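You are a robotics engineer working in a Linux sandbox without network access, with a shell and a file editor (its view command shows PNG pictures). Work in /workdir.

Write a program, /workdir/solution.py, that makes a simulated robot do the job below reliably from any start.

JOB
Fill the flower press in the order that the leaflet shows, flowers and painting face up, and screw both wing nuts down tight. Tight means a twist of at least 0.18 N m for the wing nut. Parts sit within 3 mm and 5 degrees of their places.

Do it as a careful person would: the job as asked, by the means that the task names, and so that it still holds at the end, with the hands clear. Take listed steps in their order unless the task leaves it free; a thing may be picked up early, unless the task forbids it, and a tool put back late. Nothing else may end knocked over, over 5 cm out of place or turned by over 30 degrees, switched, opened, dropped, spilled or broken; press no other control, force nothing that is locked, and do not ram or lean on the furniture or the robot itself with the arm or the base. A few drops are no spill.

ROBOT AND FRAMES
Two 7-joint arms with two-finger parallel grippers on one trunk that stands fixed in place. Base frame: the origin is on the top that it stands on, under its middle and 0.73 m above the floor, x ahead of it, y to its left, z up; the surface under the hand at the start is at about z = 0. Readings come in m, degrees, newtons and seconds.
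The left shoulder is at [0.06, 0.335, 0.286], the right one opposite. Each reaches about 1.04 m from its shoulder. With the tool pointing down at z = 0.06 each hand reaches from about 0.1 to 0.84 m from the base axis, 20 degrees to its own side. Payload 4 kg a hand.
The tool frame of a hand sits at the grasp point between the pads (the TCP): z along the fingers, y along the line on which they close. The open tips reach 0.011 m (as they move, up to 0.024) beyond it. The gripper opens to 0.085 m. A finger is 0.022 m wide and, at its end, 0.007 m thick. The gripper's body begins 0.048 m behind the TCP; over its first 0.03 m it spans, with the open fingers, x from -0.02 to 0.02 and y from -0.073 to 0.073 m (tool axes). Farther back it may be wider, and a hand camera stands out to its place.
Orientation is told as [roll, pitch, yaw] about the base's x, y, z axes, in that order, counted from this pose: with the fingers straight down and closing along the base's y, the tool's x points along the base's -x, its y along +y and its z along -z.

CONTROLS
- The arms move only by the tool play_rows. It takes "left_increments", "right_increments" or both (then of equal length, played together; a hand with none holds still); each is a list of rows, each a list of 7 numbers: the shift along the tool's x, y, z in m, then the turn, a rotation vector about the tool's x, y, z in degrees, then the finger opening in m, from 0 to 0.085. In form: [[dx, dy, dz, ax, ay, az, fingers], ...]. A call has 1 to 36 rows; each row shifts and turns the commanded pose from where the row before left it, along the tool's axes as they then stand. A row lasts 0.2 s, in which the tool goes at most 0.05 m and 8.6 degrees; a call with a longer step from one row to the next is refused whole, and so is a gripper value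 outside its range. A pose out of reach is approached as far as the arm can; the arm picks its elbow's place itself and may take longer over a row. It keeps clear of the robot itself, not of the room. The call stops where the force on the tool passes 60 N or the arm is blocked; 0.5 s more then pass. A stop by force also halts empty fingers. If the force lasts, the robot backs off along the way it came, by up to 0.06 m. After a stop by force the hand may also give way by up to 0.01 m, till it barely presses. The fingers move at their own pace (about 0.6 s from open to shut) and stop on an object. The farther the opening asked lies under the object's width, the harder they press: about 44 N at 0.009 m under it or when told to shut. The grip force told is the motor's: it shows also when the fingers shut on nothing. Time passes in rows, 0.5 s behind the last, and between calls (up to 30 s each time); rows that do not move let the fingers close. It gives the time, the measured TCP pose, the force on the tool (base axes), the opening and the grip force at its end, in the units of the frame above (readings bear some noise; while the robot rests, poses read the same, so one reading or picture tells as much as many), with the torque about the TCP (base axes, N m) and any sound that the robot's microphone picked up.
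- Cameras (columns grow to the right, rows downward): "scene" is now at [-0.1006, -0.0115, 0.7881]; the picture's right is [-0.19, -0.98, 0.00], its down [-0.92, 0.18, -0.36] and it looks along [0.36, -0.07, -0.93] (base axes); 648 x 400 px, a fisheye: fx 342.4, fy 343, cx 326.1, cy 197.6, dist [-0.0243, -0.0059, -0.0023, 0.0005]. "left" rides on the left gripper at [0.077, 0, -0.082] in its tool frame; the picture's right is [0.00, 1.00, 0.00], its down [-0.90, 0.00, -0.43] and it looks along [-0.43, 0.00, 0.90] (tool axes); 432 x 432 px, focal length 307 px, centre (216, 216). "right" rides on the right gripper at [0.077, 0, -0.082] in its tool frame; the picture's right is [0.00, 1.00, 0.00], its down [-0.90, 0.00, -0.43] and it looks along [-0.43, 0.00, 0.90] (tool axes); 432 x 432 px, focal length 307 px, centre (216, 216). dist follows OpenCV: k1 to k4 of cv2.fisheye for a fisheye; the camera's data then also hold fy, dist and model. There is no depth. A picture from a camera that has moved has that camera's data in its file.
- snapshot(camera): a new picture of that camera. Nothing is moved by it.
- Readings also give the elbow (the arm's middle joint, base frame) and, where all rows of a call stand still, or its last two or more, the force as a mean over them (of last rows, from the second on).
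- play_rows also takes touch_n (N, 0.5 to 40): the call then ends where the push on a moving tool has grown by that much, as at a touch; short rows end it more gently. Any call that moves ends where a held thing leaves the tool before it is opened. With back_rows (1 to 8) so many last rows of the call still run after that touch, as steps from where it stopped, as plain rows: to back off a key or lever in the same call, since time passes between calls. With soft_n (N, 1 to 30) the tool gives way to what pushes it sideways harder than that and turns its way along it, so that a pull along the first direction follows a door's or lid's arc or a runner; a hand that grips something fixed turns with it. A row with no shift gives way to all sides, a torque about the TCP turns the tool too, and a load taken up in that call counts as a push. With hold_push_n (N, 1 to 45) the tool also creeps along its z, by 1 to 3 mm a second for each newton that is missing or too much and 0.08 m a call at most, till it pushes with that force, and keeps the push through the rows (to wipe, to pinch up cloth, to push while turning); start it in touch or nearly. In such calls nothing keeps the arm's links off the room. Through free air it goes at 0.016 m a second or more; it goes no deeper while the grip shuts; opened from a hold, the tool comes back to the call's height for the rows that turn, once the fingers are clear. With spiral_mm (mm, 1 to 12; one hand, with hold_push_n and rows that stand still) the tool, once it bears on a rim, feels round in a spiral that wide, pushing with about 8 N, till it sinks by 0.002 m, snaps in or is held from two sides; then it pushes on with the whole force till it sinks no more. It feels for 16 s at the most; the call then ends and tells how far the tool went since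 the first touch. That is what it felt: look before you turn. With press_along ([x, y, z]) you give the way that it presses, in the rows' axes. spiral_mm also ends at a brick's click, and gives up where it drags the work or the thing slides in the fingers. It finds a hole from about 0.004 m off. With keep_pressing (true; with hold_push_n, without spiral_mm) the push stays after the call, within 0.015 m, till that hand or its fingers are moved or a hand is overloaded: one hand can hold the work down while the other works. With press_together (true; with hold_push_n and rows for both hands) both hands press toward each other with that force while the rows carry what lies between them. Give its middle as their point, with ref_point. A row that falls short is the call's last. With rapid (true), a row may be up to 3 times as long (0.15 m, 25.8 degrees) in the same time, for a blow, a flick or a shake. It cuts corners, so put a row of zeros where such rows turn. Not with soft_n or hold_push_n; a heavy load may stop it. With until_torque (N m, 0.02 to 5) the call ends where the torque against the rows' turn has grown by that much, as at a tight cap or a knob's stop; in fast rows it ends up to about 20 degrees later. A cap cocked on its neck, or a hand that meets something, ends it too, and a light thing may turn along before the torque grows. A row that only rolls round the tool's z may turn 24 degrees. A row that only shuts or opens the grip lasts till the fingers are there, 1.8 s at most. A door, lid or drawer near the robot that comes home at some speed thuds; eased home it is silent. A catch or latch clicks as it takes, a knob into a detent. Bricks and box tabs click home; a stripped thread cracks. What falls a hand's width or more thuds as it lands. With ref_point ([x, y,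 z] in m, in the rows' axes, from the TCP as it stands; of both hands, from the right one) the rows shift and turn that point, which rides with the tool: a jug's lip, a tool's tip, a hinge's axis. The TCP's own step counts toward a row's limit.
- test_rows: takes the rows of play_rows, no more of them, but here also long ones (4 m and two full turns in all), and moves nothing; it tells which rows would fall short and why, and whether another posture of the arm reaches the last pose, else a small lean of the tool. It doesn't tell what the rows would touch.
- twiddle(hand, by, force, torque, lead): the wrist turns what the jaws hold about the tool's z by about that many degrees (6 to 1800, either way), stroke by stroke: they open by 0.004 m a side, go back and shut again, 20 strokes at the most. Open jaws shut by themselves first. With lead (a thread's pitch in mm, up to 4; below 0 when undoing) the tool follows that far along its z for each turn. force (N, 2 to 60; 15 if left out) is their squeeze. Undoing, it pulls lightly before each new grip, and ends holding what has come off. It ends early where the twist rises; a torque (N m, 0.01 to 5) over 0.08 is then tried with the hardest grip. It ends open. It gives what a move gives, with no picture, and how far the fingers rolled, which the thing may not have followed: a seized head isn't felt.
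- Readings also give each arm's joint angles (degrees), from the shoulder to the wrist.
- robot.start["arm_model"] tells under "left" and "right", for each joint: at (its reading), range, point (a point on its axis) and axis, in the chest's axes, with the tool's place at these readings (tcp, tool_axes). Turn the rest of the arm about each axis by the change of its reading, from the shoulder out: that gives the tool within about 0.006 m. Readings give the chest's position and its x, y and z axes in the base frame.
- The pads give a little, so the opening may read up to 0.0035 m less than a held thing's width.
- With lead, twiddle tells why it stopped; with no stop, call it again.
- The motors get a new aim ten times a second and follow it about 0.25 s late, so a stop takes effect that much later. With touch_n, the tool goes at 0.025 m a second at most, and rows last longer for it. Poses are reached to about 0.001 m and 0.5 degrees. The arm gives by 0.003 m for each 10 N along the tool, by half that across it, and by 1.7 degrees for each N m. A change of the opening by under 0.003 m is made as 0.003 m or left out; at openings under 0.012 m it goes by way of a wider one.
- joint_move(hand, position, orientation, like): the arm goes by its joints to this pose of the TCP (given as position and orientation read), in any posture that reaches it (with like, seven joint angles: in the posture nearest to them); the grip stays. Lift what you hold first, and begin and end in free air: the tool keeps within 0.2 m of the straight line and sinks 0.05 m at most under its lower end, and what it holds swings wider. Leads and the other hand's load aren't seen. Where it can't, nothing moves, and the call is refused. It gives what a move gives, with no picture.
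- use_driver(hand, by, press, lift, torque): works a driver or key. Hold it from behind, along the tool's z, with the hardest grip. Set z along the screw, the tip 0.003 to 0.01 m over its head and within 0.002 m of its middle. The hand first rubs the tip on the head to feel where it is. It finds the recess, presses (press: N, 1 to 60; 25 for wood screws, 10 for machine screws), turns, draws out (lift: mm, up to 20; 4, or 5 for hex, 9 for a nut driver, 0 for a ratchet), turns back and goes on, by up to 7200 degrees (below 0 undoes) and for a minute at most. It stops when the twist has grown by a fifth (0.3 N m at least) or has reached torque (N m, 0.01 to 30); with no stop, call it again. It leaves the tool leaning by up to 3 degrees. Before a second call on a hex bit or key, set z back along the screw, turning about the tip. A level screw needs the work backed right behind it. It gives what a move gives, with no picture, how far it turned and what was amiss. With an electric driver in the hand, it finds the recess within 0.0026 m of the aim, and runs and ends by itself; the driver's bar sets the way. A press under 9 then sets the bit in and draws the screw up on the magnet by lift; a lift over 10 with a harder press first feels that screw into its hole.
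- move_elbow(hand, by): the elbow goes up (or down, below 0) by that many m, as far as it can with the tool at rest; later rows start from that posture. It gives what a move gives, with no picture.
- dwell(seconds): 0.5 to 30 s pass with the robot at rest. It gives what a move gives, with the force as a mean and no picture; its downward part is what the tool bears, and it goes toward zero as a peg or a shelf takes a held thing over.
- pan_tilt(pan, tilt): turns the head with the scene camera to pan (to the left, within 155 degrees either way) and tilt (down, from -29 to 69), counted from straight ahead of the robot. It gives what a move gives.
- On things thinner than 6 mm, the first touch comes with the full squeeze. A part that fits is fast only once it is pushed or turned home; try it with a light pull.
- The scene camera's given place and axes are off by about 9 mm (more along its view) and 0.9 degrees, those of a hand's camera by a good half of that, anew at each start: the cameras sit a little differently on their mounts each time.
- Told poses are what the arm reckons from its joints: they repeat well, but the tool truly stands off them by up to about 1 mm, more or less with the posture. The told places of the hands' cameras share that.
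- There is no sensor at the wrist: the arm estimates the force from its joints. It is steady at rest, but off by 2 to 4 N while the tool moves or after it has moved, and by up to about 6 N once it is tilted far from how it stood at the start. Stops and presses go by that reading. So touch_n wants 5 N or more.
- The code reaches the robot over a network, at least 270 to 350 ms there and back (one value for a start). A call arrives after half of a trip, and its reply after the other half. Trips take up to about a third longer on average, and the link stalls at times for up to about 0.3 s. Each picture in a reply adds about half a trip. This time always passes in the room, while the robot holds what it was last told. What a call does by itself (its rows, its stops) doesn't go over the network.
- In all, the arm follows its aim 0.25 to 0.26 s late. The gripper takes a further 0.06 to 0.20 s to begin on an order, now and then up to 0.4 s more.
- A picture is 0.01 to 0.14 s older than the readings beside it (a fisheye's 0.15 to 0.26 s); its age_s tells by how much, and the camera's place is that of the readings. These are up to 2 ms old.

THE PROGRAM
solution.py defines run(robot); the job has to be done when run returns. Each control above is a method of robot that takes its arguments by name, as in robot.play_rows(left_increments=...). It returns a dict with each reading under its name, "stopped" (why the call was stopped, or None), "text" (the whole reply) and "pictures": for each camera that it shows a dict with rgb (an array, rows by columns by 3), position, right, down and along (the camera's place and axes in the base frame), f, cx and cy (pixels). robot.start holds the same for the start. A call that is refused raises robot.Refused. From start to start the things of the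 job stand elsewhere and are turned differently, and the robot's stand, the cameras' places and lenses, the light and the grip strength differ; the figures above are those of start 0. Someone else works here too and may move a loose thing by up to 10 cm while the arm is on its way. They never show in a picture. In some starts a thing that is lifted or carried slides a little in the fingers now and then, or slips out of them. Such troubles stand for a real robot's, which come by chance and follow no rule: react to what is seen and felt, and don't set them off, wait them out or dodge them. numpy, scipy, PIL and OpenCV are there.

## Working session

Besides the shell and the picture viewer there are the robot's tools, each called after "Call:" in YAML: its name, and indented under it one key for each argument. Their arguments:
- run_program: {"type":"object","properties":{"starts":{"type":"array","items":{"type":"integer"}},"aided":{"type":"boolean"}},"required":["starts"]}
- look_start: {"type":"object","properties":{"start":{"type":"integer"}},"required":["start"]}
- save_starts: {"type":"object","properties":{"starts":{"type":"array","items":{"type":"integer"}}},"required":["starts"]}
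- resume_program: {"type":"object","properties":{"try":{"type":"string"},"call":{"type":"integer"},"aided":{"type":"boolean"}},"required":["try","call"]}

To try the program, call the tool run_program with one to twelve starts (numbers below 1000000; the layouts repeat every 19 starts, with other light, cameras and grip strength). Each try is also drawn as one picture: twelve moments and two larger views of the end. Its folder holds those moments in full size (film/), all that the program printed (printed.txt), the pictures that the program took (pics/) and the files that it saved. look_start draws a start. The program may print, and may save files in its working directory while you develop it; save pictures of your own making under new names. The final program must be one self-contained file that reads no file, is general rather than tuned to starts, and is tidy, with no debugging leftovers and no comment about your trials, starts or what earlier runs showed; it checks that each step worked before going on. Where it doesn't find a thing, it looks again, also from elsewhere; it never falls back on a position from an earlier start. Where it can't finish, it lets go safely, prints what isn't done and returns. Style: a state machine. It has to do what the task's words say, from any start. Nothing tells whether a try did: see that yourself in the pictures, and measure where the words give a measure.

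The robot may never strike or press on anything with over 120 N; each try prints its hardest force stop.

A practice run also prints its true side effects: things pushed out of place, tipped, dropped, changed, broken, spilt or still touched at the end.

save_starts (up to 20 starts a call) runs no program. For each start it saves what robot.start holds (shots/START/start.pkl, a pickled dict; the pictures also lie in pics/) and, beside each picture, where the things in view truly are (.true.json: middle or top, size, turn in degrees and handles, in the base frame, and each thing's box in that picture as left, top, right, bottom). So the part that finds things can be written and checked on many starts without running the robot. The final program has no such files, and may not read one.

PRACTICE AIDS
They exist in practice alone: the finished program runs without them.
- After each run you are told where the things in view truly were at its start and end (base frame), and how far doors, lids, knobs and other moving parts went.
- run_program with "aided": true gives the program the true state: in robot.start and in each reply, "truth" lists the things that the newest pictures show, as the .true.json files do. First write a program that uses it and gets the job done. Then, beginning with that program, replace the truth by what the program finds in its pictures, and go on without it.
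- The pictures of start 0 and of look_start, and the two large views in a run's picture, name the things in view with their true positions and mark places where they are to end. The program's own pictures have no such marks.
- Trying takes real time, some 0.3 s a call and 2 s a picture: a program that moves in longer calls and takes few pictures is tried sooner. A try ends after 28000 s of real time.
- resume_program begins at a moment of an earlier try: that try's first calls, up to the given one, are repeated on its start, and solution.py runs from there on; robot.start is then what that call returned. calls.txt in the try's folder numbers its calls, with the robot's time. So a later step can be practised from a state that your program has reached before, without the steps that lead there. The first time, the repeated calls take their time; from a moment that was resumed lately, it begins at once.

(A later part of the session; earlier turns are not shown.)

```bash
cd /workdir && cat src/c_calib.py src/c_find.py src/c_leaflet.py; cat dev.py; cat rs.py; cat x9.py; cat nt.sh nn.sh rp.sh
```

```text
# ---------------------------------------------------------------- calibrating a hand camera

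MOUNT_SLACK = np.r_[[0.005] * 3, np.radians([0.8] * 3), 0.003]


def adjust_mount(mount, frames, sightings):
    """The camera mount at which all sightings of some level sheets agree.

    A sighting is (index into frames, Match, which of its points count).
    Gives the mount, the sheets' frames and the median miss in pixels.
    """
    def placed(values):
        return [nudged(frame, [x, y, z, 0, 0, yaw])
                for frame, (x, y, z, yaw) in zip(frames, values[7:].reshape(-1, 4))]

    def misses(values):
        sheets, parts = placed(values), []
        for index, match, counted in sightings:
            match.view.remount(values[:7])
            parts.append(match.misses(sheets[index])[counted])
        return np.concatenate(parts)

    slack = np.r_[MOUNT_SLACK, np.tile([0.02, 0.02, 0.0002, 0.1], len(frames))]
    values = np.r_[mount, np.zeros(4 * len(frames))]
    for scale in (4.0, 1.0, 0.35):
        def residuals(values):
            miss = misses(values) / scale
            return np.r_[0.3 * np.sign(miss) * np.sqrt(np.log1p(miss ** 2)), values / slack]
        values = least_squares(residuals, values, x_scale=slack, max_nfev=10).x
    return values[:7], placed(values), np.median(np.abs(misses(values)))


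def calibrate(views, blinds):
    """Finds a hand camera's mount from views of the sheets that lie on their rest.

    Gives the mount and the sheets as (kind, frame), or None if the views don't agree.
    """
    kinds, frames, seen = [], [], []
    for view, kind in itertools.product(views, SHEETS):
        for fit in spot_parts(view, kind, blinds, [REST_HEIGHT]):
            if abs(fit.frame[2, 3] - kind.size[2] - REST_HEIGHT) > 0.014:
                continue
            known = [i for i, frame in enumerate(frames) if kinds[i] is kind and apart(frame, fit.frame) < 0.035]
            if not known:
                kinds.append(kind)
                frames.append(levelled(fit.frame))
            index = known[0] if known else len(frames) - 1
            seen.append((index, view, same_way(levelled(fit.frame), frames[index])))
    if len({view for _, view, _ in seen}) < 4 or len(seen) < 8:
        return None
    mount = np.zeros(7)
    for _ in range(2):
        fits = [(index, fit_outline([view], part_model(kinds[index]), guess, play(0.003, 0.003, 0.4, 1),
                                    (4, 2.5, 2), blinds)) for index, view, guess in seen]
        sightings = [(index, match, fit.hits(match)) for index, fit in fits for match in fit.matches
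                     if fit.shows("", share=0.8)]
        if len(sightings) < 8:
            return None
        resting = [at_height(frame, REST_HEIGHT + kind.size[2]) for kind, frame in zip(kinds, frames)]
        mount, frames, miss = adjust_mount(mount, resting, sightings)
        for view in views:
            view.remount(mount)
        seen = [(index, view, frames[index]) for index, view, _ in seen]
    return (mount, list(zip(kinds, frames))) if miss < 0.4 else None


# ---------------------------------------------------------------- finding parts

WORK_AREA = ((0.02, 0.62), (-0.82, 0.92))
CELL, FINE_CELL = 0.0025, 0.0007
ALL_FLOORS = (0.0, 0.011, 0.02, 0.032, 0.044, 0.055, 0.067)


def patch_scores(layers, size):
    """How well a patch of this size stands out on all four sides, at each cell.

    The layers are likeness, likeness weighted by brightness, and being in view.
    """
    length, width = (2 * int(round(side / CELL / 2 - 0.7)) + 1 for side in size[:2])
    mean = lambda window: cv2.blur(layers, window, borderType=cv2.BORDER_CONSTANT)
    inside = mean((length, width))
    in_view = np.maximum(inside[..., 2], 1e-3)
    level = np.maximum(inside[..., 1], 1e-3) / in_view
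    contrasts = []
    for strip, away, axis in ((mean((length, 2)), width // 2 + 3, 0), (mean((2, width)), length // 2 + 3, 1)):
        for outside in (np.roll(strip, -away, axis), np.roll(strip, away - 1, axis)):
            contrast = 1 - outside[..., 1] / np.maximum(outside[..., 2], 1e-3) / level
            contrasts.append(np.where(outside[..., 2] > 0.3, contrast, 0.3))
    contrast = (np.min(contrasts, 0) + np.mean(contrasts, 0)) / 2
    return inside[..., 0] / np.sqrt(in_view) * contrast * (in_view > 0.55)


def candidates(view, kind, height, blinds=(), least=0.25):
    """Level poses at which a patch of this kind's tint and size stands out, best first."""
    points = grid(*(np.arange(*span, CELL) for span in WORK_AREA), height)
    seen = view.sees(points, blinds)
    colours = view.colours(points)
    member = likeness(colours, kind.tint) * seen
    rows, columns = np.nonzero(cv2.blur(member, (9, 9)) > 0.5)
    if not len(rows):
        return []
    layers = np.dstack([member, member * np.exp(2 * colours[..., 2]), seen]).astype(np.float32)
    middle = np.array([columns.min() + columns.max(), rows.min() + rows.max()]) / 2
    side = int(np.hypot(np.ptp(columns), np.ptp(rows))) + 50
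    found = []
    for yaw in range(0, 180, 5):
        axes = turn(yaw)[:2, :2]
        to_grid = np.c_[axes, middle - axes @ [side / 2, side / 2]]
        score = patch_scores(cv2.warpAffine(layers, to_grid, (side, side),
                                            flags=cv2.INTER_LINEAR | cv2.WARP_INVERSE_MAP), kind.size)
        for row, column in np.argwhere((score > least) & (score == cv2.dilate(score, np.ones((15, 15))))):
            x, y = points[0, 0, :2] + CELL * (to_grid @ [column, row, 1])
            found.append((score[row, column], x, y, yaw))
    best = []
    for _, x, y, yaw in sorted(found, reverse=True):
        if not any(slab(other, kind.size, 0.012).covers((x, y)) for other in best):
            best.append(shift(x, y, height) @ turn(yaw))
    return best


def painted_share(view, frame, kind, xs, ys, blinds=()):
    """The share of a patch of the face that lacks the kind's tint; nan where it is out of view."""
    points = apply(frame, grid(np.linspace(*xs, 24), np.linspace(*ys, 12)))
    seen = view.sees(points, blinds)
    if seen.mean() < 0.4:
        return np.nan
    return 1 - likeness(view.colours(points), kind.tint, 0.15)[seen].mean()


def head_first(view, frame, kind):
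    """The frame with x towards the head of the picture on the face, or None if none shows."""
    ways = (frame, frame @ turn(180))
    shares = [painted_share(view, way, kind, *kind.mark) for way in ways]
    return ways[int(np.argmax(shares))] if abs(shares[0] - shares[1]) > 0.12 else None


def along_wings(view, frame):
    """A nut's frame with x along its wings, and how clearly their crests stand out."""
    yaws = np.arange(-90, 90, 3)
    crest = np.array([[side * r, aside, z] for aside in (0, -0.003, 0.003)
                      for r, z in WING_CREST for side in (-1, 1)])
    on, *beside = np.split(view.colours(np.array([apply(frame @ turn(yaw), crest) for yaw in yaws])), 3, axis=1)
    contrast = np.min([np.tanh(np.linalg.norm((on - off) * [3, 3, 1.5], axis=2)) for off in beside], 0)
    steel = likeness(on, STEEL, 0.17) - sum(likeness(off, STEEL, 0.17) for off in beside) / 4
    score = (contrast + steel).mean(1) / 2
    score = sum(weight * np.roll(score, by) for by, weight in enumerate((1, 2, 3, 2, 1), -2)) / 9
    return frame @ turn(yaws[score.argmax()]), score.max()


def has_edges(kind, fit):
    """Whether the edges of this kind of part were found where the fit has them."""
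    if kind in RINGS:
        return fit.shows("rim", 8, 0.6) and fit.shows("bore", 12, 0.6)
    details = {BASE: ("bolt+", "bolt-"), BLOCK: ("end+", "end-")}.get(kind, ("hole+", "hole-"))
    shown = [fit.shows(label, 6, 0.45) for label in details if fit.support(label)[0] >= 6]
    return (fit.shows("", 50, 0.7) and fit.shows("side", 25, 0.6) and fit.shows("end", 6, 0.6)
            and any(shown) and (all(shown) or kind is BASE))


def shows_held(kind, fit):
    """Whether enough of a part in the fingers was found to tell how it sits."""
    if kind in RINGS:
        return fit.shows("", 24, 0.55) and fit.shows("rim", 6, 0.4)
    return fit.shows("", 40, 0.65) and (fit.shows("hole", 12, 0.6) or fit.shows("end", 6, 0.6))


def shows_press(fit):
    return fit.shows("", 50, 0.65) and sum(fit.shows(label, 15) for label in ("side", "bolt+", "bolt-")) > 1


def has_colours(kind, view, frame, blinds=()):
    """Whether the face at this frame has this kind's tint, and as much paint as it should."""
    if kind in RINGS:
        face = circle_edge((0, 0, 0), (kind.bore + kind.size[1] / 2) / 2, FACE_EDGE, "").point
        red, blue, light = np.median(view.colours(apply(frame, face)[None])[0], 0)
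        grey, mirrors_the_hand = 0.06 < red < 0.45 and -0.14 < blue < 0.3, light < -0.55
        return grey or mirrors_the_hand or not has_fallen(kind, frame)
    length, width = 0.45 * kind.size[0], 0.42 * kind.size[1]
    painted = painted_share(view, frame, kind, (-length, length), (-width, width), blinds)
    return (0.08 < painted < 0.55) if kind is TOP else painted < (0.25 if kind is PAD else 0.5)


def usual_floor(kind):
    """The height of what a loose part of this kind is laid out on."""
    return PEG_HEIGHT if kind in RINGS else REST_HEIGHT if kind in SHEETS else 0.0


def has_fallen(kind, part):
    return abs(part[2, 3] - kind.size[2] - usual_floor(kind)) > 0.004 or slope(part) > 3


def measure_part(views, kind, guess, blinds=()):
    """The fit of a loose part that lies near guess, level if that fits, or None."""
    attempts, reaches = (play(0.01, 0.004, 0.3, 5), play(0.015, 0.015, 10, 6)), (9, 6, 3.5, 2.5, 2)
    if kind in RINGS:
        height = 0.006 if has_fallen(kind, guess) else 0.0004
        attempts, reaches = (play(0.003, height, 0.3, 0.3), play(0.003, 0.006, 10, 0.3)), (5, 3, 2, 2)
    for slack in attempts:
        fit = fit_outline(views, part_model(kind), guess, slack, reaches, blinds)
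        if (has_edges(kind, fit) and has_colours(kind, views[0], fit.frame, blinds)
                and -0.008 < fit.frame[2, 3] - kind.size[2] < 0.075):
            if kind is NUT:
                fit.frame, clearness = along_wings(views[0], fit.frame)
                return fit if clearness > 0.45 else None
            return fit
    return None


def triangulate(views, kind, frame, blinds=()):
    """The fit of a part that the first view shows at this frame, though at no sure height, or None."""
    eye, fits = views[0].eye, []
    for height in np.arange(0, 0.072, 0.005) + kind.size[2]:
        place = eye + (frame[:3, 3] - eye) * (height - eye[2]) / (frame[2, 3] - eye[2])
        fit = measure_part(views, kind, pose(frame[:3, :3], place), blinds)
        fits += [fit] if fit else []
    return max(fits, key=lambda fit: fit.support()[1], default=None)


def lies_on_press(view, kind, place, press):
    """Whether a layer or washer is seen at its place on the press."""
    if kind is WASHER:
        model, edge = part_model(kind), "rim"
    else:
        model, edge = lambda eye: Outline.join(slab_outline(kind, eye)), "side"
    fit = fit_outline([view], model, place, play(0.001, 0.0004, 0.15, 0.7), (4, 2.5, 2), bolt_boxes(press))
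    return (fit.shows(edge, 12, 0.5) and apart(fit.frame, place) < 0.004
            and (kind is WASHER or has_colours(kind, view, fit.frame)))


def measure_board(views, guesses):
    """The level frame of the top board on the press, near one of these guesses, or None."""
    fits = [fit_outline([view], board_outline, guess, play(0.005, 0.001, 0.3, 3))
            for view in views for guess in guesses]
    fits = [fit for fit in fits if fit.shows("side", 15, 0.7) and fit.shows("", 30, 0.7)]
    return levelled(max(fits, key=lambda fit: np.prod(fit.support())).frame) if fits else None


def measure_nut(views, guess):
    """The x, y of a nut that sits on a bolt near guess, or None. Opposite views cancel each other's error."""
    places = []
    for view in views:
        fits = [fit_outline([view], part_model(NUT), guess, play(0.003, 0.0002, 0.3, 0.3), (6, 4, 2.5, 2),
                            start=guess @ shift(x, y)) for x, y in itertools.product((-0.003, 0, 0.003), repeat=2)]
        fit = max(fits, key=lambda fit: fit.support()[1])
        if fit.shows("rim", 10, 0.6) and fit.shows("bore", 10, 0.6):
            places.append(fit.frame[:2, 3])
    return np.mean(places, 0) if places else None


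def measure_bolt(views, foot, stack):
    """The frame of the foot of a bare bolt that stands near this one, or None."""
    def model(eye):
        face = circle_edge((0, 0, BOLT_LENGTH), BOLT_RADIUS - BOLT_CHAMFER, FACE_EDGE, "face")
        return Outline.join([face, *bolt_outline(0, stack + 0.006, eye)[:3]])

    fits = [fit_outline(views, model, foot, play(0.002, 0.0015, 0.05, 0.05), (2.5, 2, 2), start=foot @ shift(x, y))
            for x, y in itertools.product(np.linspace(-0.003, 0.003, 7), (-0.001, 0, 0.001))]
    fit = max(fits, key=lambda fit: fit.support("face")[1] + fit.support()[1])
    return fit.frame if fit.shows("", 25, 0.5) else None


def ring_candidates(view, kind, height, blinds=()):
    """Level poses at which the picture has edges like this kind of ring's two circles, best first."""
    rays = unit((grid((0, view.image.shape[1]), (0, view.image.shape[0]))[..., :2].reshape(4, 2) - view.centre)
                / view.focal @ view.camera[:3, :2].T + view.camera[:3, 2])
    corners = view.eye[:2] + rays[:, :2] * ((height - view.eye[2]) / np.minimum(rays[:, 2:], -0.6))
    points = grid(*(np.arange(low, high, FINE_CELL) for low, high in zip(corners.min(0), corners.max(0))), height)
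    colours = cv2.GaussianBlur(view.colours(points) * np.float32([2, 2, 1]), (0, 0), 0.7)
    along_y, along_x = np.gradient(colours, axis=(0, 1))
    strength = (along_x ** 2 + along_y ** 2).sum(-1) + 0.03 ** 2
    seen = view.sees(points, blinds)
    edges = (along_x ** 2 - along_y ** 2, 2 * along_x * along_y)
    offsets = grid(*[np.arange(-20, 21) * FINE_CELL] * 2)
    radii, angles = np.linalg.norm(offsets, axis=-1), 2 * np.arctan2(offsets[..., 1], offsets[..., 0])
    circles = [np.exp(-((radii - radius) / FINE_CELL) ** 2) for radius in (kind.bore, kind.size[1] / 2)]
    weights = 0.3 * circles[0] / circles[0].sum() + 0.7 * circles[1] / circles[1].sum()
    score = sum(cv2.filter2D(edge.sum(-1) / strength * seen, -1, weights * wave(angles))
                for edge, wave in zip(edges, (np.cos, np.sin)))
    peaks = (score > 0.42) & (score == cv2.dilate(score, np.ones((15, 15))))
    return [shift(*point) for point in points[peaks][np.argsort(-score[peaks])[:4]]]


def spot_parts(view, kind, blinds=(), floors=None):
    """Fits of the loose parts of this kind in the view, on floors of these heights or the usual one."""
    if kind in RINGS and not floors:
        guesses = [at_height(levelled(block.frame @ shift(x)), PEG_HEIGHT + kind.size[2])
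                   for block in spot_parts(view, BLOCK, blinds) for x in (-PEG_X, PEG_X)]
    else:
        search = ring_candidates if kind in RINGS else candidates
        guesses = [guess for floor in floors or [usual_floor(kind)]
                   for guess in search(view, kind, floor + kind.size[2], blinds)]
    fits = []
    for guess in guesses:
        fit = None if any(apart(guess, other.frame) < 0.012 for other in fits) else measure_part(
            [view], kind, guess, blinds)
        if fit and all(apart(fit.frame, other.frame) > 0.02 for other in fits):
            fits.append(fit)
    return fits


def spot_press(view, top, stack, bare, blinds=()):
    """The base's frame under a stack of this height with this kind of part on top, or None."""
    for guess in candidates(view, top, BASE.size[2] + stack, blinds):
        if top is TOP:
            board = measure_board([view], [guess])
            if board is not None:
                return raised(board, -stack)
        else:
            fit = fit_outline([view], press_model(stack, bare), raised(guess, -stack), play(0.01, 0.002, 0.3, 5))
            if shows_press(fit):
                return fit.frame
    return None


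def likely_places(view, kind, blinds=()):
    """Rough poses of this kind of part in a picture from afar, the likeliest first."""
    places = candidates(view, kind, usual_floor(kind) + kind.size[2], blinds, least=0.3 if kind in BLOTTERS else 0.5)
    if kind in (TOP, BASE, PAD):
        painted = lambda place: painted_share(view, place, kind, (-0.04, 0.04), (-0.018, 0.018)) > 0.1
        places = [place for place in places if painted(place) == (kind is TOP)]
    return places[:4]


# ---------------------------------------------------------------- the leaflet

PAPER = (0.27, 0.04)
LEAFLET_WIDTH, LEAFLET_LENGTH, LEAFLET_SLOPE = 0.42, 0.304, 60.5


def find_leaflet(view):
    """The frame of the leaflet's face, or None: in the middle of its foot, x up the page."""
    points = grid(np.arange(0.35, 0.68, 0.003), np.arange(-0.7, 0.7, 0.003))
    paper = (likeness(view.colours(points), PAPER) > 0.5) & view.sees(points)
    feet = []
    for contour in cv2.findContours(paper.astype(np.uint8), cv2.RETR_EXTERNAL, cv2.CHAIN_APPROX_SIMPLE)[0]:
        columns, rows = cv2.approxPolyDP(cv2.convexHull(contour), 3, True)[:, 0].T
        corners = points[rows, columns]
        for first, second in zip(corners, np.roll(corners, 1, 0)):
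            along, middle = (second - first) * np.sign(second[1] - first[1]), (first + second) / 2
            if abs(np.linalg.norm(along) - LEAFLET_WIDTH) < 0.035 and middle[0] < 0.65:
                yaw = np.degrees(np.arctan2(-along[0], along[1]))
                feet.append(shift(*middle) @ turn(yaw, -LEAFLET_SLOPE))
    feet = [foot for foot in feet if abs(heading(foot)) < 35]
    if not feet:
        return None
    foot = min(feet, key=lambda frame: abs(frame[1, 3]))
    corners = grid([0, LEAFLET_LENGTH], [-LEAFLET_WIDTH / 2, LEAFLET_WIDTH / 2]).reshape(4, 3)[[0, 1, 3, 2]]
    outline = Outline.join([line_edge(first, second, 0.006, first + second - 2 * corners.mean(0), RIM_EDGE, "rim")
                            for first, second in zip(corners, np.roll(corners, 1, 0))])
    fit = fit_outline([view], lambda eye: outline, foot, play(0.006, 0.002, 1.5, 1.5), (4, 3, 2))
    return fit.frame


def read_order(view, leaflet):
    """The layers in the leaflet's order, or None where its panels can't be made out.

    Panel 1 shows the base; each later one shows the next layer hovering over the press.
    """
    layers = [*BLOTTERS, PAD, PAD, PAD, PAD]
    shares = np.zeros((len(layers), len(layers)))
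    for step in range(len(layers)):
        row, column = divmod(step + 1, 5)
        middle = leaflet @ shift(0.234 - 0.085 * row, 0.163 - 0.0815 * column) @ turn(-10)
        points = apply(middle, grid(np.linspace(-0.009, 0.009, 10), np.linspace(-0.028, 0.028, 24)))
        colours = view.colours(points)
        shares[step] = [likeness(colours, kind.tint).mean() for kind in layers]
    steps, chosen = linear_sum_assignment(-shares)
    if shares[steps, chosen].min() < 0.15:
        return None
    return [layers[index] for index in chosen] + [TOP]


# ---- development tail
import pickle,time,traceback
np.set_printoptions(precision=2,suppress=True,linewidth=200)
LOG=[]; STATE=['']; LAST={}
def desc(f): return 'None' if f is None else '%s y%.1f s%.1f'%(np.round(f[:3,3]*1e3,1),heading(f),slope(f))
def sup(f): return ' '.join('%s%d/%.2f'%(l,*f.support(l)) for l in sorted({str(x) for m in f.matches for x in m.outline.label}))
_look=Arm.look
def look(self):
    v=_look(self); LOG.append((STATE[0],self.name,dict(rgb=v.image.astype(np.uint8),right=v.told[:3,0],down=v.told[:3,1],along=v.told[:3,2],position=v.told[:3,3],f=v.told_focal[0],cx=v.centre[0],cy=v.centre[1]),self.reading('grip_width'),self.mount.copy(),self.table,snap(JOB[0]))); return v
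Arm.look=look
_roll=Arm.roll
def roll(self,a,p):
    t=_roll(self,a,p); LAST.setdefault('rolls',[]).append((round(a),t)); return t
Arm.roll=roll
_fo=fit_outline
def fit_outline(*a,**k):
    LAST['fit']=f=_fo(*a,**k); return f
JOB=[None]
def snap(j):
    g=j.grip; t=j.turning
    return dict(leaflet=j.leaflet,press=j.press,stack=j.stack,layers=[k.name for k in j.layers],steps=[k.name for k in j.steps],part=j.part,grip=g and (g.arm.name,g.hold.copy(),g.target),places={k.name:v for k,v in j.places.items()},
      arms=[(a.mount,a.table,a.opening,a.holding,a.parked,a.aim) for a in j.arms],turning=t and (t.arm.name,t.end,t.span,t.stroke,t.way_out,t.tight),extra={k:(copy.deepcopy(v) if k!='bare' else {q.name:list(w) for q,w in v.items()}) for k,v in vars(j).items() if k in EXTRA},trouble=type(j.trouble).__name__)
EXTRA=('bare','troubles','on_bolt','strokes','idle_torques','origin','lost_at','failed_takes')
def wrap(name):
    f=getattr(Job,name)
    def g(self,*a):
        STATE[0]=name; n0=len(LOG); LAST['rolls']=[]
        STATES.append((name,NCALL[0],snap(self)))
        try: return f(self,*a)
        except Exception as e:
            NOTES.append('!!! %s: %r'%(name,e))
            if not isinstance(e,Trouble): NOTES.append('!!! '+traceback.format_exc()[-400:].replace('\n',' | '))
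            raise
        finally:
            t=max(x.reply['time'] for x in self.arms); s=''
            try:
              if name=='plan': s='%s %s %s pitch %.0f cost %.1f'%(self.kind.name,desc(self.part),self.grip.arm.name,slope(self.grip.hold),self.grip.cost)
              if name=='approach': s=desc(self.part)
              if name=='take': s='w %.4f f %.1f hold %s'%(self.grip.arm.reading('grip_width'),self.grip.arm.reading('finger_force'),desc(self.grip.hold))
              if name in('carry','carry_ring'): s='%s hold %s'%(desc(self.press),desc(self.grip.hold))
              if name in('line_up','thread','set_nut'): s='hold %s %s'%(desc(self.grip.hold),sup(LAST['fit']))
              if name=='set_nut': s='gap %.1f '%(self.gap*1e3)+s
              if name=='plan_turning': s='%s span %d j7 %.0f'%(self.turning.arm.name,self.turning.span,self.turning.arm.reading('joint angles')[6])
              if name=='steady_press': o=self.other(self.turning.arm); s='%s'%np.round(o.coordinates(o.aim,o.twist(o.aim)),2) if self.turning.way_out else 'NO STOP'
              if name=='inspect_nut': s='%s gap %.1f'%(desc(self.press),self.gap*1e3)
              if name in('survey_press','make_room'): s=desc(self.press)
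              if name in('tighten','run_down'): s='idle %.2f %s w%.4f'%(np.mean(self.idle_torques),' '.join('%d:%.2f'%r for r in LAST['rolls']).replace('0.','.'),self.turning.arm.reading('grip_width'))
              if name=='check_place': s=sup(LAST['fit'])
            except Exception as e: s='?'+repr(e)
            NOTES.append('%.0f c%d %s [%d:%d] %s'%(t,NCALL[0],name,n0,len(LOG),s))
    g.__name__=name; setattr(Job,name,g)
CALLS=[];NOTES=[];STATES=[];NCALL=[0]
for n in 'read_leaflet calibrate_cameras find_press find_part plan approach take carry carry_ring line_up thread lay_down check_place set_nut make_room plan_turning inspect_nut steady_press pinch_wings run_down tighten end_stroke leave_nut survey_press put_back go_on recover finish'.split():
    if hasattr(Job,n): wrap(n)
class Counted:
    def __init__(s,r): s.r=r
    def __getattr__(s,n):
        a=getattr(s.r,n)
        if callable(a) and n!='Refused':
            def f(*x,**k):
                NCALL[0]+=1; r=a(*x,**k)
                if n!='snapshot': CALLS.append('#%d %s %s %s\n%s'%(NCALL[0],STATE[0],n,{q:(len(v) if 'increments' in q else v) for q,v in k.items()},r['text']))
                return r
            return f
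        return a
RESUME=None
def restore(j,name,e):
    K={k.name:k for k in (*SHEETS,TOP,BASE,BLOCK,*RINGS)}
    j.leaflet,j.press,j.part=e['leaflet'],e['press'],e['part']; j.layers=[K[n] for n in e['layers']]
    j.steps=[K[n] for n in e['steps']]; j.places={K[n]:v for n,v in e['places'].items()}
    for a,s in zip(j.arms,e['arms']):
        a.mount,a.table,a.opening,a.holding,a.parked,_=s; a.look()
    if e['grip']: j.grip=Grip(j.arms[e['grip'][0]=='right'],e['grip'][1],e['grip'][2],0)
    for k,v in e['extra'].items(): setattr(j,k,{K[n]:w for n,w in v.items()} if k=='bare' else v)
    if e.get('turning') and 'trouble' in e: j.turning=Turning(j.arms[e['turning'][0]=='right'],*e['turning'][1:])
    j.trouble={'Lost':Lost(),'Slipped':Lost(),'PressMoved':PressMoved()}.get(e.get('trouble'),Trouble())
    j.read_leaflet=getattr(j,name)
def before(j): pass
def after(j): pass
def run(robot):
    c=Counted(robot)
    if RESUME:
        NCALL[0]=RESUME[1]; c.start=c.dwell(seconds=.5)
    JOB[0]=j=Job(c)
    if RESUME: restore(j,RESUME[0],RESUME[2])
    try: before(j); j.run(); after(j)
    finally:
        pickle.dump((LOG,STATES),open('log.pkl','wb')); open('replies.txt','w').write('\n'.join(CALLS)); open('notes.txt','w').write('\n'.join(NOTES)+'\n')
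# usage: rs.py RUN CALL STATE [tails]  -> builds solution.py that resumes there
import sys,pickle,os,base64
L,S=pickle.load(open(f'runs/{sys.argv[1]}/log.pkl','rb'))
st=[s for s in S if s[1]==int(sys.argv[2])]
pick=[s for s in st if s[0]==sys.argv[3]] or st
s=(sys.argv[3],)+pick[-1][1:]
open('rs_tail.py','w').write('\nimport base64\nRESUME=pickle.loads(base64.b64decode(%r))\n'%base64.b64encode(pickle.dumps(s)))
os.system('./build.sh dev.py rs_tail.py '+' '.join(sys.argv[4:]))
print([x[0] for x in st])

def before(j):
    a=j.grip.arm; R=j.robot
    def washer():
        T=R.snapshot(camera=a.name)['truth']; T=T['things'] if isinstance(T,dict) else T
        return [t['centre'] for t in T if 'washer' in t['name'] and t['centre'][2]<.045 and t['centre'][0]<.4]
    yaw=150; c=washer()[0]
    def rd(): return 'z%.1f F%.0f w%.1f f%.0f'%(a.reading('position')[2]*1e3,a.reading('force')[2],a.reading('grip_width')*1e3,a.reading('finger_force'))
    a.opening=.03; a.go(raised(a.aim,.03),tool_at(c[0],c[1],.125,yaw))
    for dz,steps in ((0,(.0255,.022)),(-.002,(.0255,.022)),(0,(.025,.0215)),(-.002,(.0245,.021)),(0,(.0225,)),(-.002,(.022,)),(-.004,(.026,.0225,.019))):
        T0=tool_at(c[0],c[1],.024,yaw)
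        a.opening=.03; a.go(raised(T0,.015)); T=raised(T0,dz)
        a.play(a.path([T],.005)+[T]*3); o='%.0f| '%(dz*1e3)+rd()
        for to in steps: a.set_fingers(to); o+=' |%.1f: '%(to*1e3)+rd()
        a.play(a.path([raised(T0,.015)],.005)+[raised(T0,.015)]*3); o+=' | '+rd(); w=washer(); print(o,w)
        a.play(a.path([raised(T0,.001)],.005)+[raised(T0,.001)]*3); a.set_fingers(.034); c=(washer() or [c])[0]; a.go(raised(T0,.015))
    raise SystemExit
#!/bin/bash
# compact notes
grep -v "${2:-find_part\|approach\|lay_down}" /workdir/runs/$1/notes.txt | sed 's/bolt/b/g; s/side/s/g; s/end/e/g' | cut -c1-${3:-150}
#!/bin/bash
# nut notes, leaving out uneventful strokes
grep "set_nut\|make_room\|plan_turning\|inspect_nut\|tighten\|!!!\|steady" runs/$1/notes.txt | sed 's/inspect_nut/I/; s/ s0.0//; s/nut bore/b/; s/Trouble//' | awk '{ if ($3=="I") { for(i=1;i<=NF;i++) if ($i ~ /^y/) y=substr($i,2)+0; d=y-py; if(d<0)d=-d; py=y; if (d<1.5 && (last=="I"||last=="tighten")) next }; if ($3=="tighten" && $0 !~ /-6:/) {last=$3; next}; last=$3; print }' | cut -c1-${2:-140}
#!/bin/bash
# rp.sh RUN N : last N calls in short
python - "$@" <<'P'
import sys,re
t=open('runs/%s/replies.txt'%sys.argv[1]).read(); n=int(sys.argv[2]); end=int(sys.argv[3]) if len(sys.argv)>3 else 10**9
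cs=[c for c in re.split(r'\n(?=#\d)',t) if int(c.split()[0][1:])<=end][-n:]
for c in cs:
    L=c.split('\n'); h=L[0]; side='left' if 'left' in h else 'right'
    keep=[l.split(':',1)[1] for l in L[1:] if re.match(side+r'_(position|orientation|joint|force|grip_width|finger)',l)]
    rest=[l[:260] for l in L[1:] if not re.match(r'(left|right)_|chest|head|time|(left|right) joints allow',l)]
    print(h[:110],*keep,*rest)
P
```

```bash
cd /workdir && ls runs | tail -12; ./nn.sh 033_start10 170 | tail -40; nproc; grep -n "blocked" runs/033_start10/replies.txt | head
```

```text
031_start6
032_start1
032_start10
032_start6
033_start1
033_start10
033_start6
034_start6
035_start6
036_start6
037_start6
038_start6
!!! tighten: ("stopped in row 1 (right hand): the arm was blocked (arm near the robot's body); the commanded pose is now the measured one")
960 c545 plan_turning [142:142] right span 195 j7 -164
967 c548 I [142:144] [197.6 178.4  16. ] y-28.5 gap 1.3
977 c553 steady_press [144:144] [  0.25   0.09   0.06 100.   -20.    25.  ]
!!! tighten: ("stopped in row 2 (right hand): the arm was blocked (arm near the robot's body); the commanded pose is now the measured one")
1041 c588 plan_turning [146:146] right span 195 j7 -164
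1048 c591 I [146:148] [195.3 178.5  16. ] y-31.2 gap 1.2
1059 c596 steady_press [148:148] [  0.24   0.09   0.06 100.   -20.    25.  ]
1075 c605 tighten [148:148] idle -0.02 0:-.13 10:.07 30:.05 30:.11 30:.05 30:.96 -6:.69 w0.0112
1086 c612 I [148:150] [194.6 177.5  16. ] y-36.3 gap 0.8
1127 c635 set_nut [156:157] gap 6.5 hold [ 1.1 -0.7 19.2] y-179.8 s3.6 bore19/0.95 rim17/0.82
1131 c637 make_room [157:157] [192.9 176.1  15.9] y-36.4
1148 c642 plan_turning [157:157] right span 195 j7 -41
1156 c645 I [157:159] [193.3 173.8  16. ] y-36.2 gap 6.5
!!! steady_press: PressMoved("the press isn't where it was")
1166 c649 steady_press [159:159] [ 0.17  0.26  0.06 60.5  49.9   0.5 ]
1187 c659 plan_turning [160:160] right span 195 j7 -41
1194 c662 I [160:162] [193.1 174.   16. ] y-36.2 gap 6.5
!!! steady_press: PressMoved("the press isn't where it was")
1203 c666 steady_press [162:162] [ 0.17  0.26  0.06 59.4  50.1  -0.4 ]
1223 c676 plan_turning [163:163] right span 195 j7 -42
1230 c679 I [163:165] [193.2 173.8  16. ] y-36.2 gap 6.5
!!! steady_press: PressMoved("the press isn't where it was")
1239 c683 steady_press [165:165] [ 0.17  0.26  0.06 60.1  49.8   0.2 ]
1260 c693 plan_turning [166:166] right span 195 j7 -44
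1266 c696 I [166:168] [193.1 173.9  16. ] y-36.2 gap 6.5
!!! steady_press: PressMoved("the press isn't where it was")
1276 c700 steady_press [168:168] [ 0.17  0.26  0.06 60.3  50.1   0.1 ]
1296 c710 plan_turning [169:169] right span 195 j7 -46
1303 c713 I [169:171] [193.1 173.8  16. ] y-36.1 gap 6.5
!!! steady_press: PressMoved("the press isn't where it was")
1313 c717 steady_press [171:171] [ 0.17  0.26  0.06 59.9  49.9  -0.2 ]
1333 c727 plan_turning [172:172] right span 195 j7 -47
1340 c730 I [172:174] [193.1 173.9  16. ] y-36.2 gap 6.5
!!! steady_press: PressMoved("the press isn't where it was")
1349 c734 steady_press [174:174] [ 0.17  0.26  0.06 60.   50.2   0.1 ]
1370 c744 plan_turning [175:175] right span 195 j7 -48
1377 c747 I [175:177] [192.8 174.   16. ] y-36.1 gap 6.5
!!! steady_press: PressMoved("the press isn't where it was")
1386 c751 steady_press [177:177] [ 0.17  0.26  0.06 60.   49.9  -0.1 ]
2
7758:stopped in row 1 (right hand): the arm was blocked (arm near the robot's body); the commanded pose is now the measured one
8498:stopped in row 2 (right hand): the arm was blocked (arm near the robot's body); the commanded pose is now the measured one
```

```bash
cd /workdir && ./nn.sh 033_start10 190 | head -22; grep -B22 -A3 "was blocked" runs/033_start10/replies.txt | grep -v "^left\|chest\|head" | cut -c1-200 | head -60; ./rp.sh 033_start10 5 650; ls runs/033_start10
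```

```text
606 c365 set_nut [117:118] gap 6.5 hold [-3.2  0.1 18.1] y-0.0 s7.5 bore18/0.94 rim17/0.76
611 c368 make_room [118:118] [199.2 173.9  15.7] y-27.7
628 c387 plan_turning [118:118] right span 195 j7 -134
634 c390 I [118:120] [198.8 174.   16. ] y-27.6 gap 6.5
648 c396 steady_press [120:120] [  0.25   0.09   0.06 100.   -20.    25.  ]
671 c407 I [120:122] [198.8 174.5  16. ] y-27.7 gap 6.3
!!! tighten: ("stopped in row 1 (right hand): the arm was blocked (arm near the robot's body); the commanded pose is now the measured one")
960 c545 plan_turning [142:142] right span 195 j7 -164
967 c548 I [142:144] [197.6 178.4  16. ] y-28.5 gap 1.3
977 c553 steady_press [144:144] [  0.25   0.09   0.06 100.   -20.    25.  ]
!!! tighten: ("stopped in row 2 (right hand): the arm was blocked (arm near the robot's body); the commanded pose is now the measured one")
1041 c588 plan_turning [146:146] right span 195 j7 -164
1048 c591 I [146:148] [195.3 178.5  16. ] y-31.2 gap 1.2
1059 c596 steady_press [148:148] [  0.24   0.09   0.06 100.   -20.    25.  ]
1075 c605 tighten [148:148] idle -0.02 0:-.13 10:.07 30:.05 30:.11 30:.05 30:.96 -6:.69 w0.0112
1086 c612 I [148:150] [194.6 177.5  16. ] y-36.3 gap 0.8
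1127 c635 set_nut [156:157] gap 6.5 hold [ 1.1 -0.7 19.2] y-179.8 s3.6 bore19/0.95 rim17/0.82
1131 c637 make_room [157:157] [192.9 176.1  15.9] y-36.4
1148 c642 plan_turning [157:157] right span 195 j7 -41
1156 c645 I [157:159] [193.3 173.8  16. ] y-36.2 gap 6.5
!!! steady_press: PressMoved("the press isn't where it was")
1166 c649 steady_press [159:159] [ 0.17  0.26  0.06 60.5  49.9   0.5 ]
time: 940.6
right_position: [0.1434, 0.2078, 0.0921]
right_orientation: [0.0, -0.3, 118.8]
right_force: [-0.8, -1.2, -1.6]
right_moment: [0.02, -0.16, -0.05]
right_grip_width: 0.0028
right_finger_force: 25.4
right_joint angles: [105.3, 49.8, 44.7, 84.2, -37.9, 61.6, -113.7]
right_elbow: [-0.0182, -0.0151, 0.5541]
right joints allow a turn about the tool's z of: [0.0, -160.0]
stops so far: 1
stopped in row 1 (right hand): the arm was blocked (arm near the robot's body); the commanded pose is now the measured one
#532 recover play_rows {'left_increments': 6}
time: 942.6
--
time: 1019.6
right_position: [0.1428, 0.2099, 0.0922]
right_orientation: [0.2, -0.2, 84.2]
right_force: [-0.2, -3.0, -0.6]
right_moment: [0.06, -0.13, -0.21]
right_grip_width: 0.0032
right_finger_force: 25.2
right_joint angles: [105.0, 49.9, 44.4, 83.6, -37.7, 61.9, -148.6]
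right_elbow: [-0.017, -0.0139, 0.5529]
right joints allow a turn about the tool's z of: [0.0, -180.0]
stops so far: 2
stopped in row 2 (right hand): the arm was blocked (arm near the robot's body); the commanded pose is now the measured one
#575 recover play_rows {'left_increments': 6}
time: 1021.6
#646 steady_press test_rows {'left_increments': 16} every row is in reach
#647 steady_press play_rows {'left_increments': 2}  [0.3305, 0.6183, 0.2611]  [0.2, 0.0, 86.6]  [0.0, -0.5, 0.6]  0.0  23.9  [-55.3, 15.2, -10.7, 97.9, 3.2, 67.4, 137.1] stops so far: 2
#648 steady_press play_rows {'left_increments': 16}  [0.1674, 0.259, 0.0839]  [0.5, 49.9, 60.5]  [0.6, 1.0, -1.9]  0.0  23.9  [-52.5, 47.4, -29.6, 140.6, -9.6, 39.0, 152.6] stops so far: 2
#649 steady_press play_rows {'left_increments': 7, 'touch_n': 6.0}  [0.1672, 0.2591, 0.063]  [0.5, 49.9, 60.5]  [0.7, 2.5, -0.8]  0.0  24.5  [-51.5, 51.7, -28.0, 140.5, -8.1, 34.9, 152.7] stops so far: 2 stopped in row 6 (left hand): the force on the tool changed by as much as was asked; the commanded pose now lies on the row's line, as far along as the tool got
#650 recover play_rows {'left_increments': 6}  [0.1978, 0.3128, 0.1357]  [-0.6, 50.0, 59.7]  [-0.3, 0.9, -2.1]  0.0  24.1  [-59.8, 38.3, -31.5, 129.9, -7.5, 60.1, 152.9] stops so far: 2
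calls.txt
film
film.png
log.pkl
notes.txt
pics
printed.txt
replies.txt
solution.py
```

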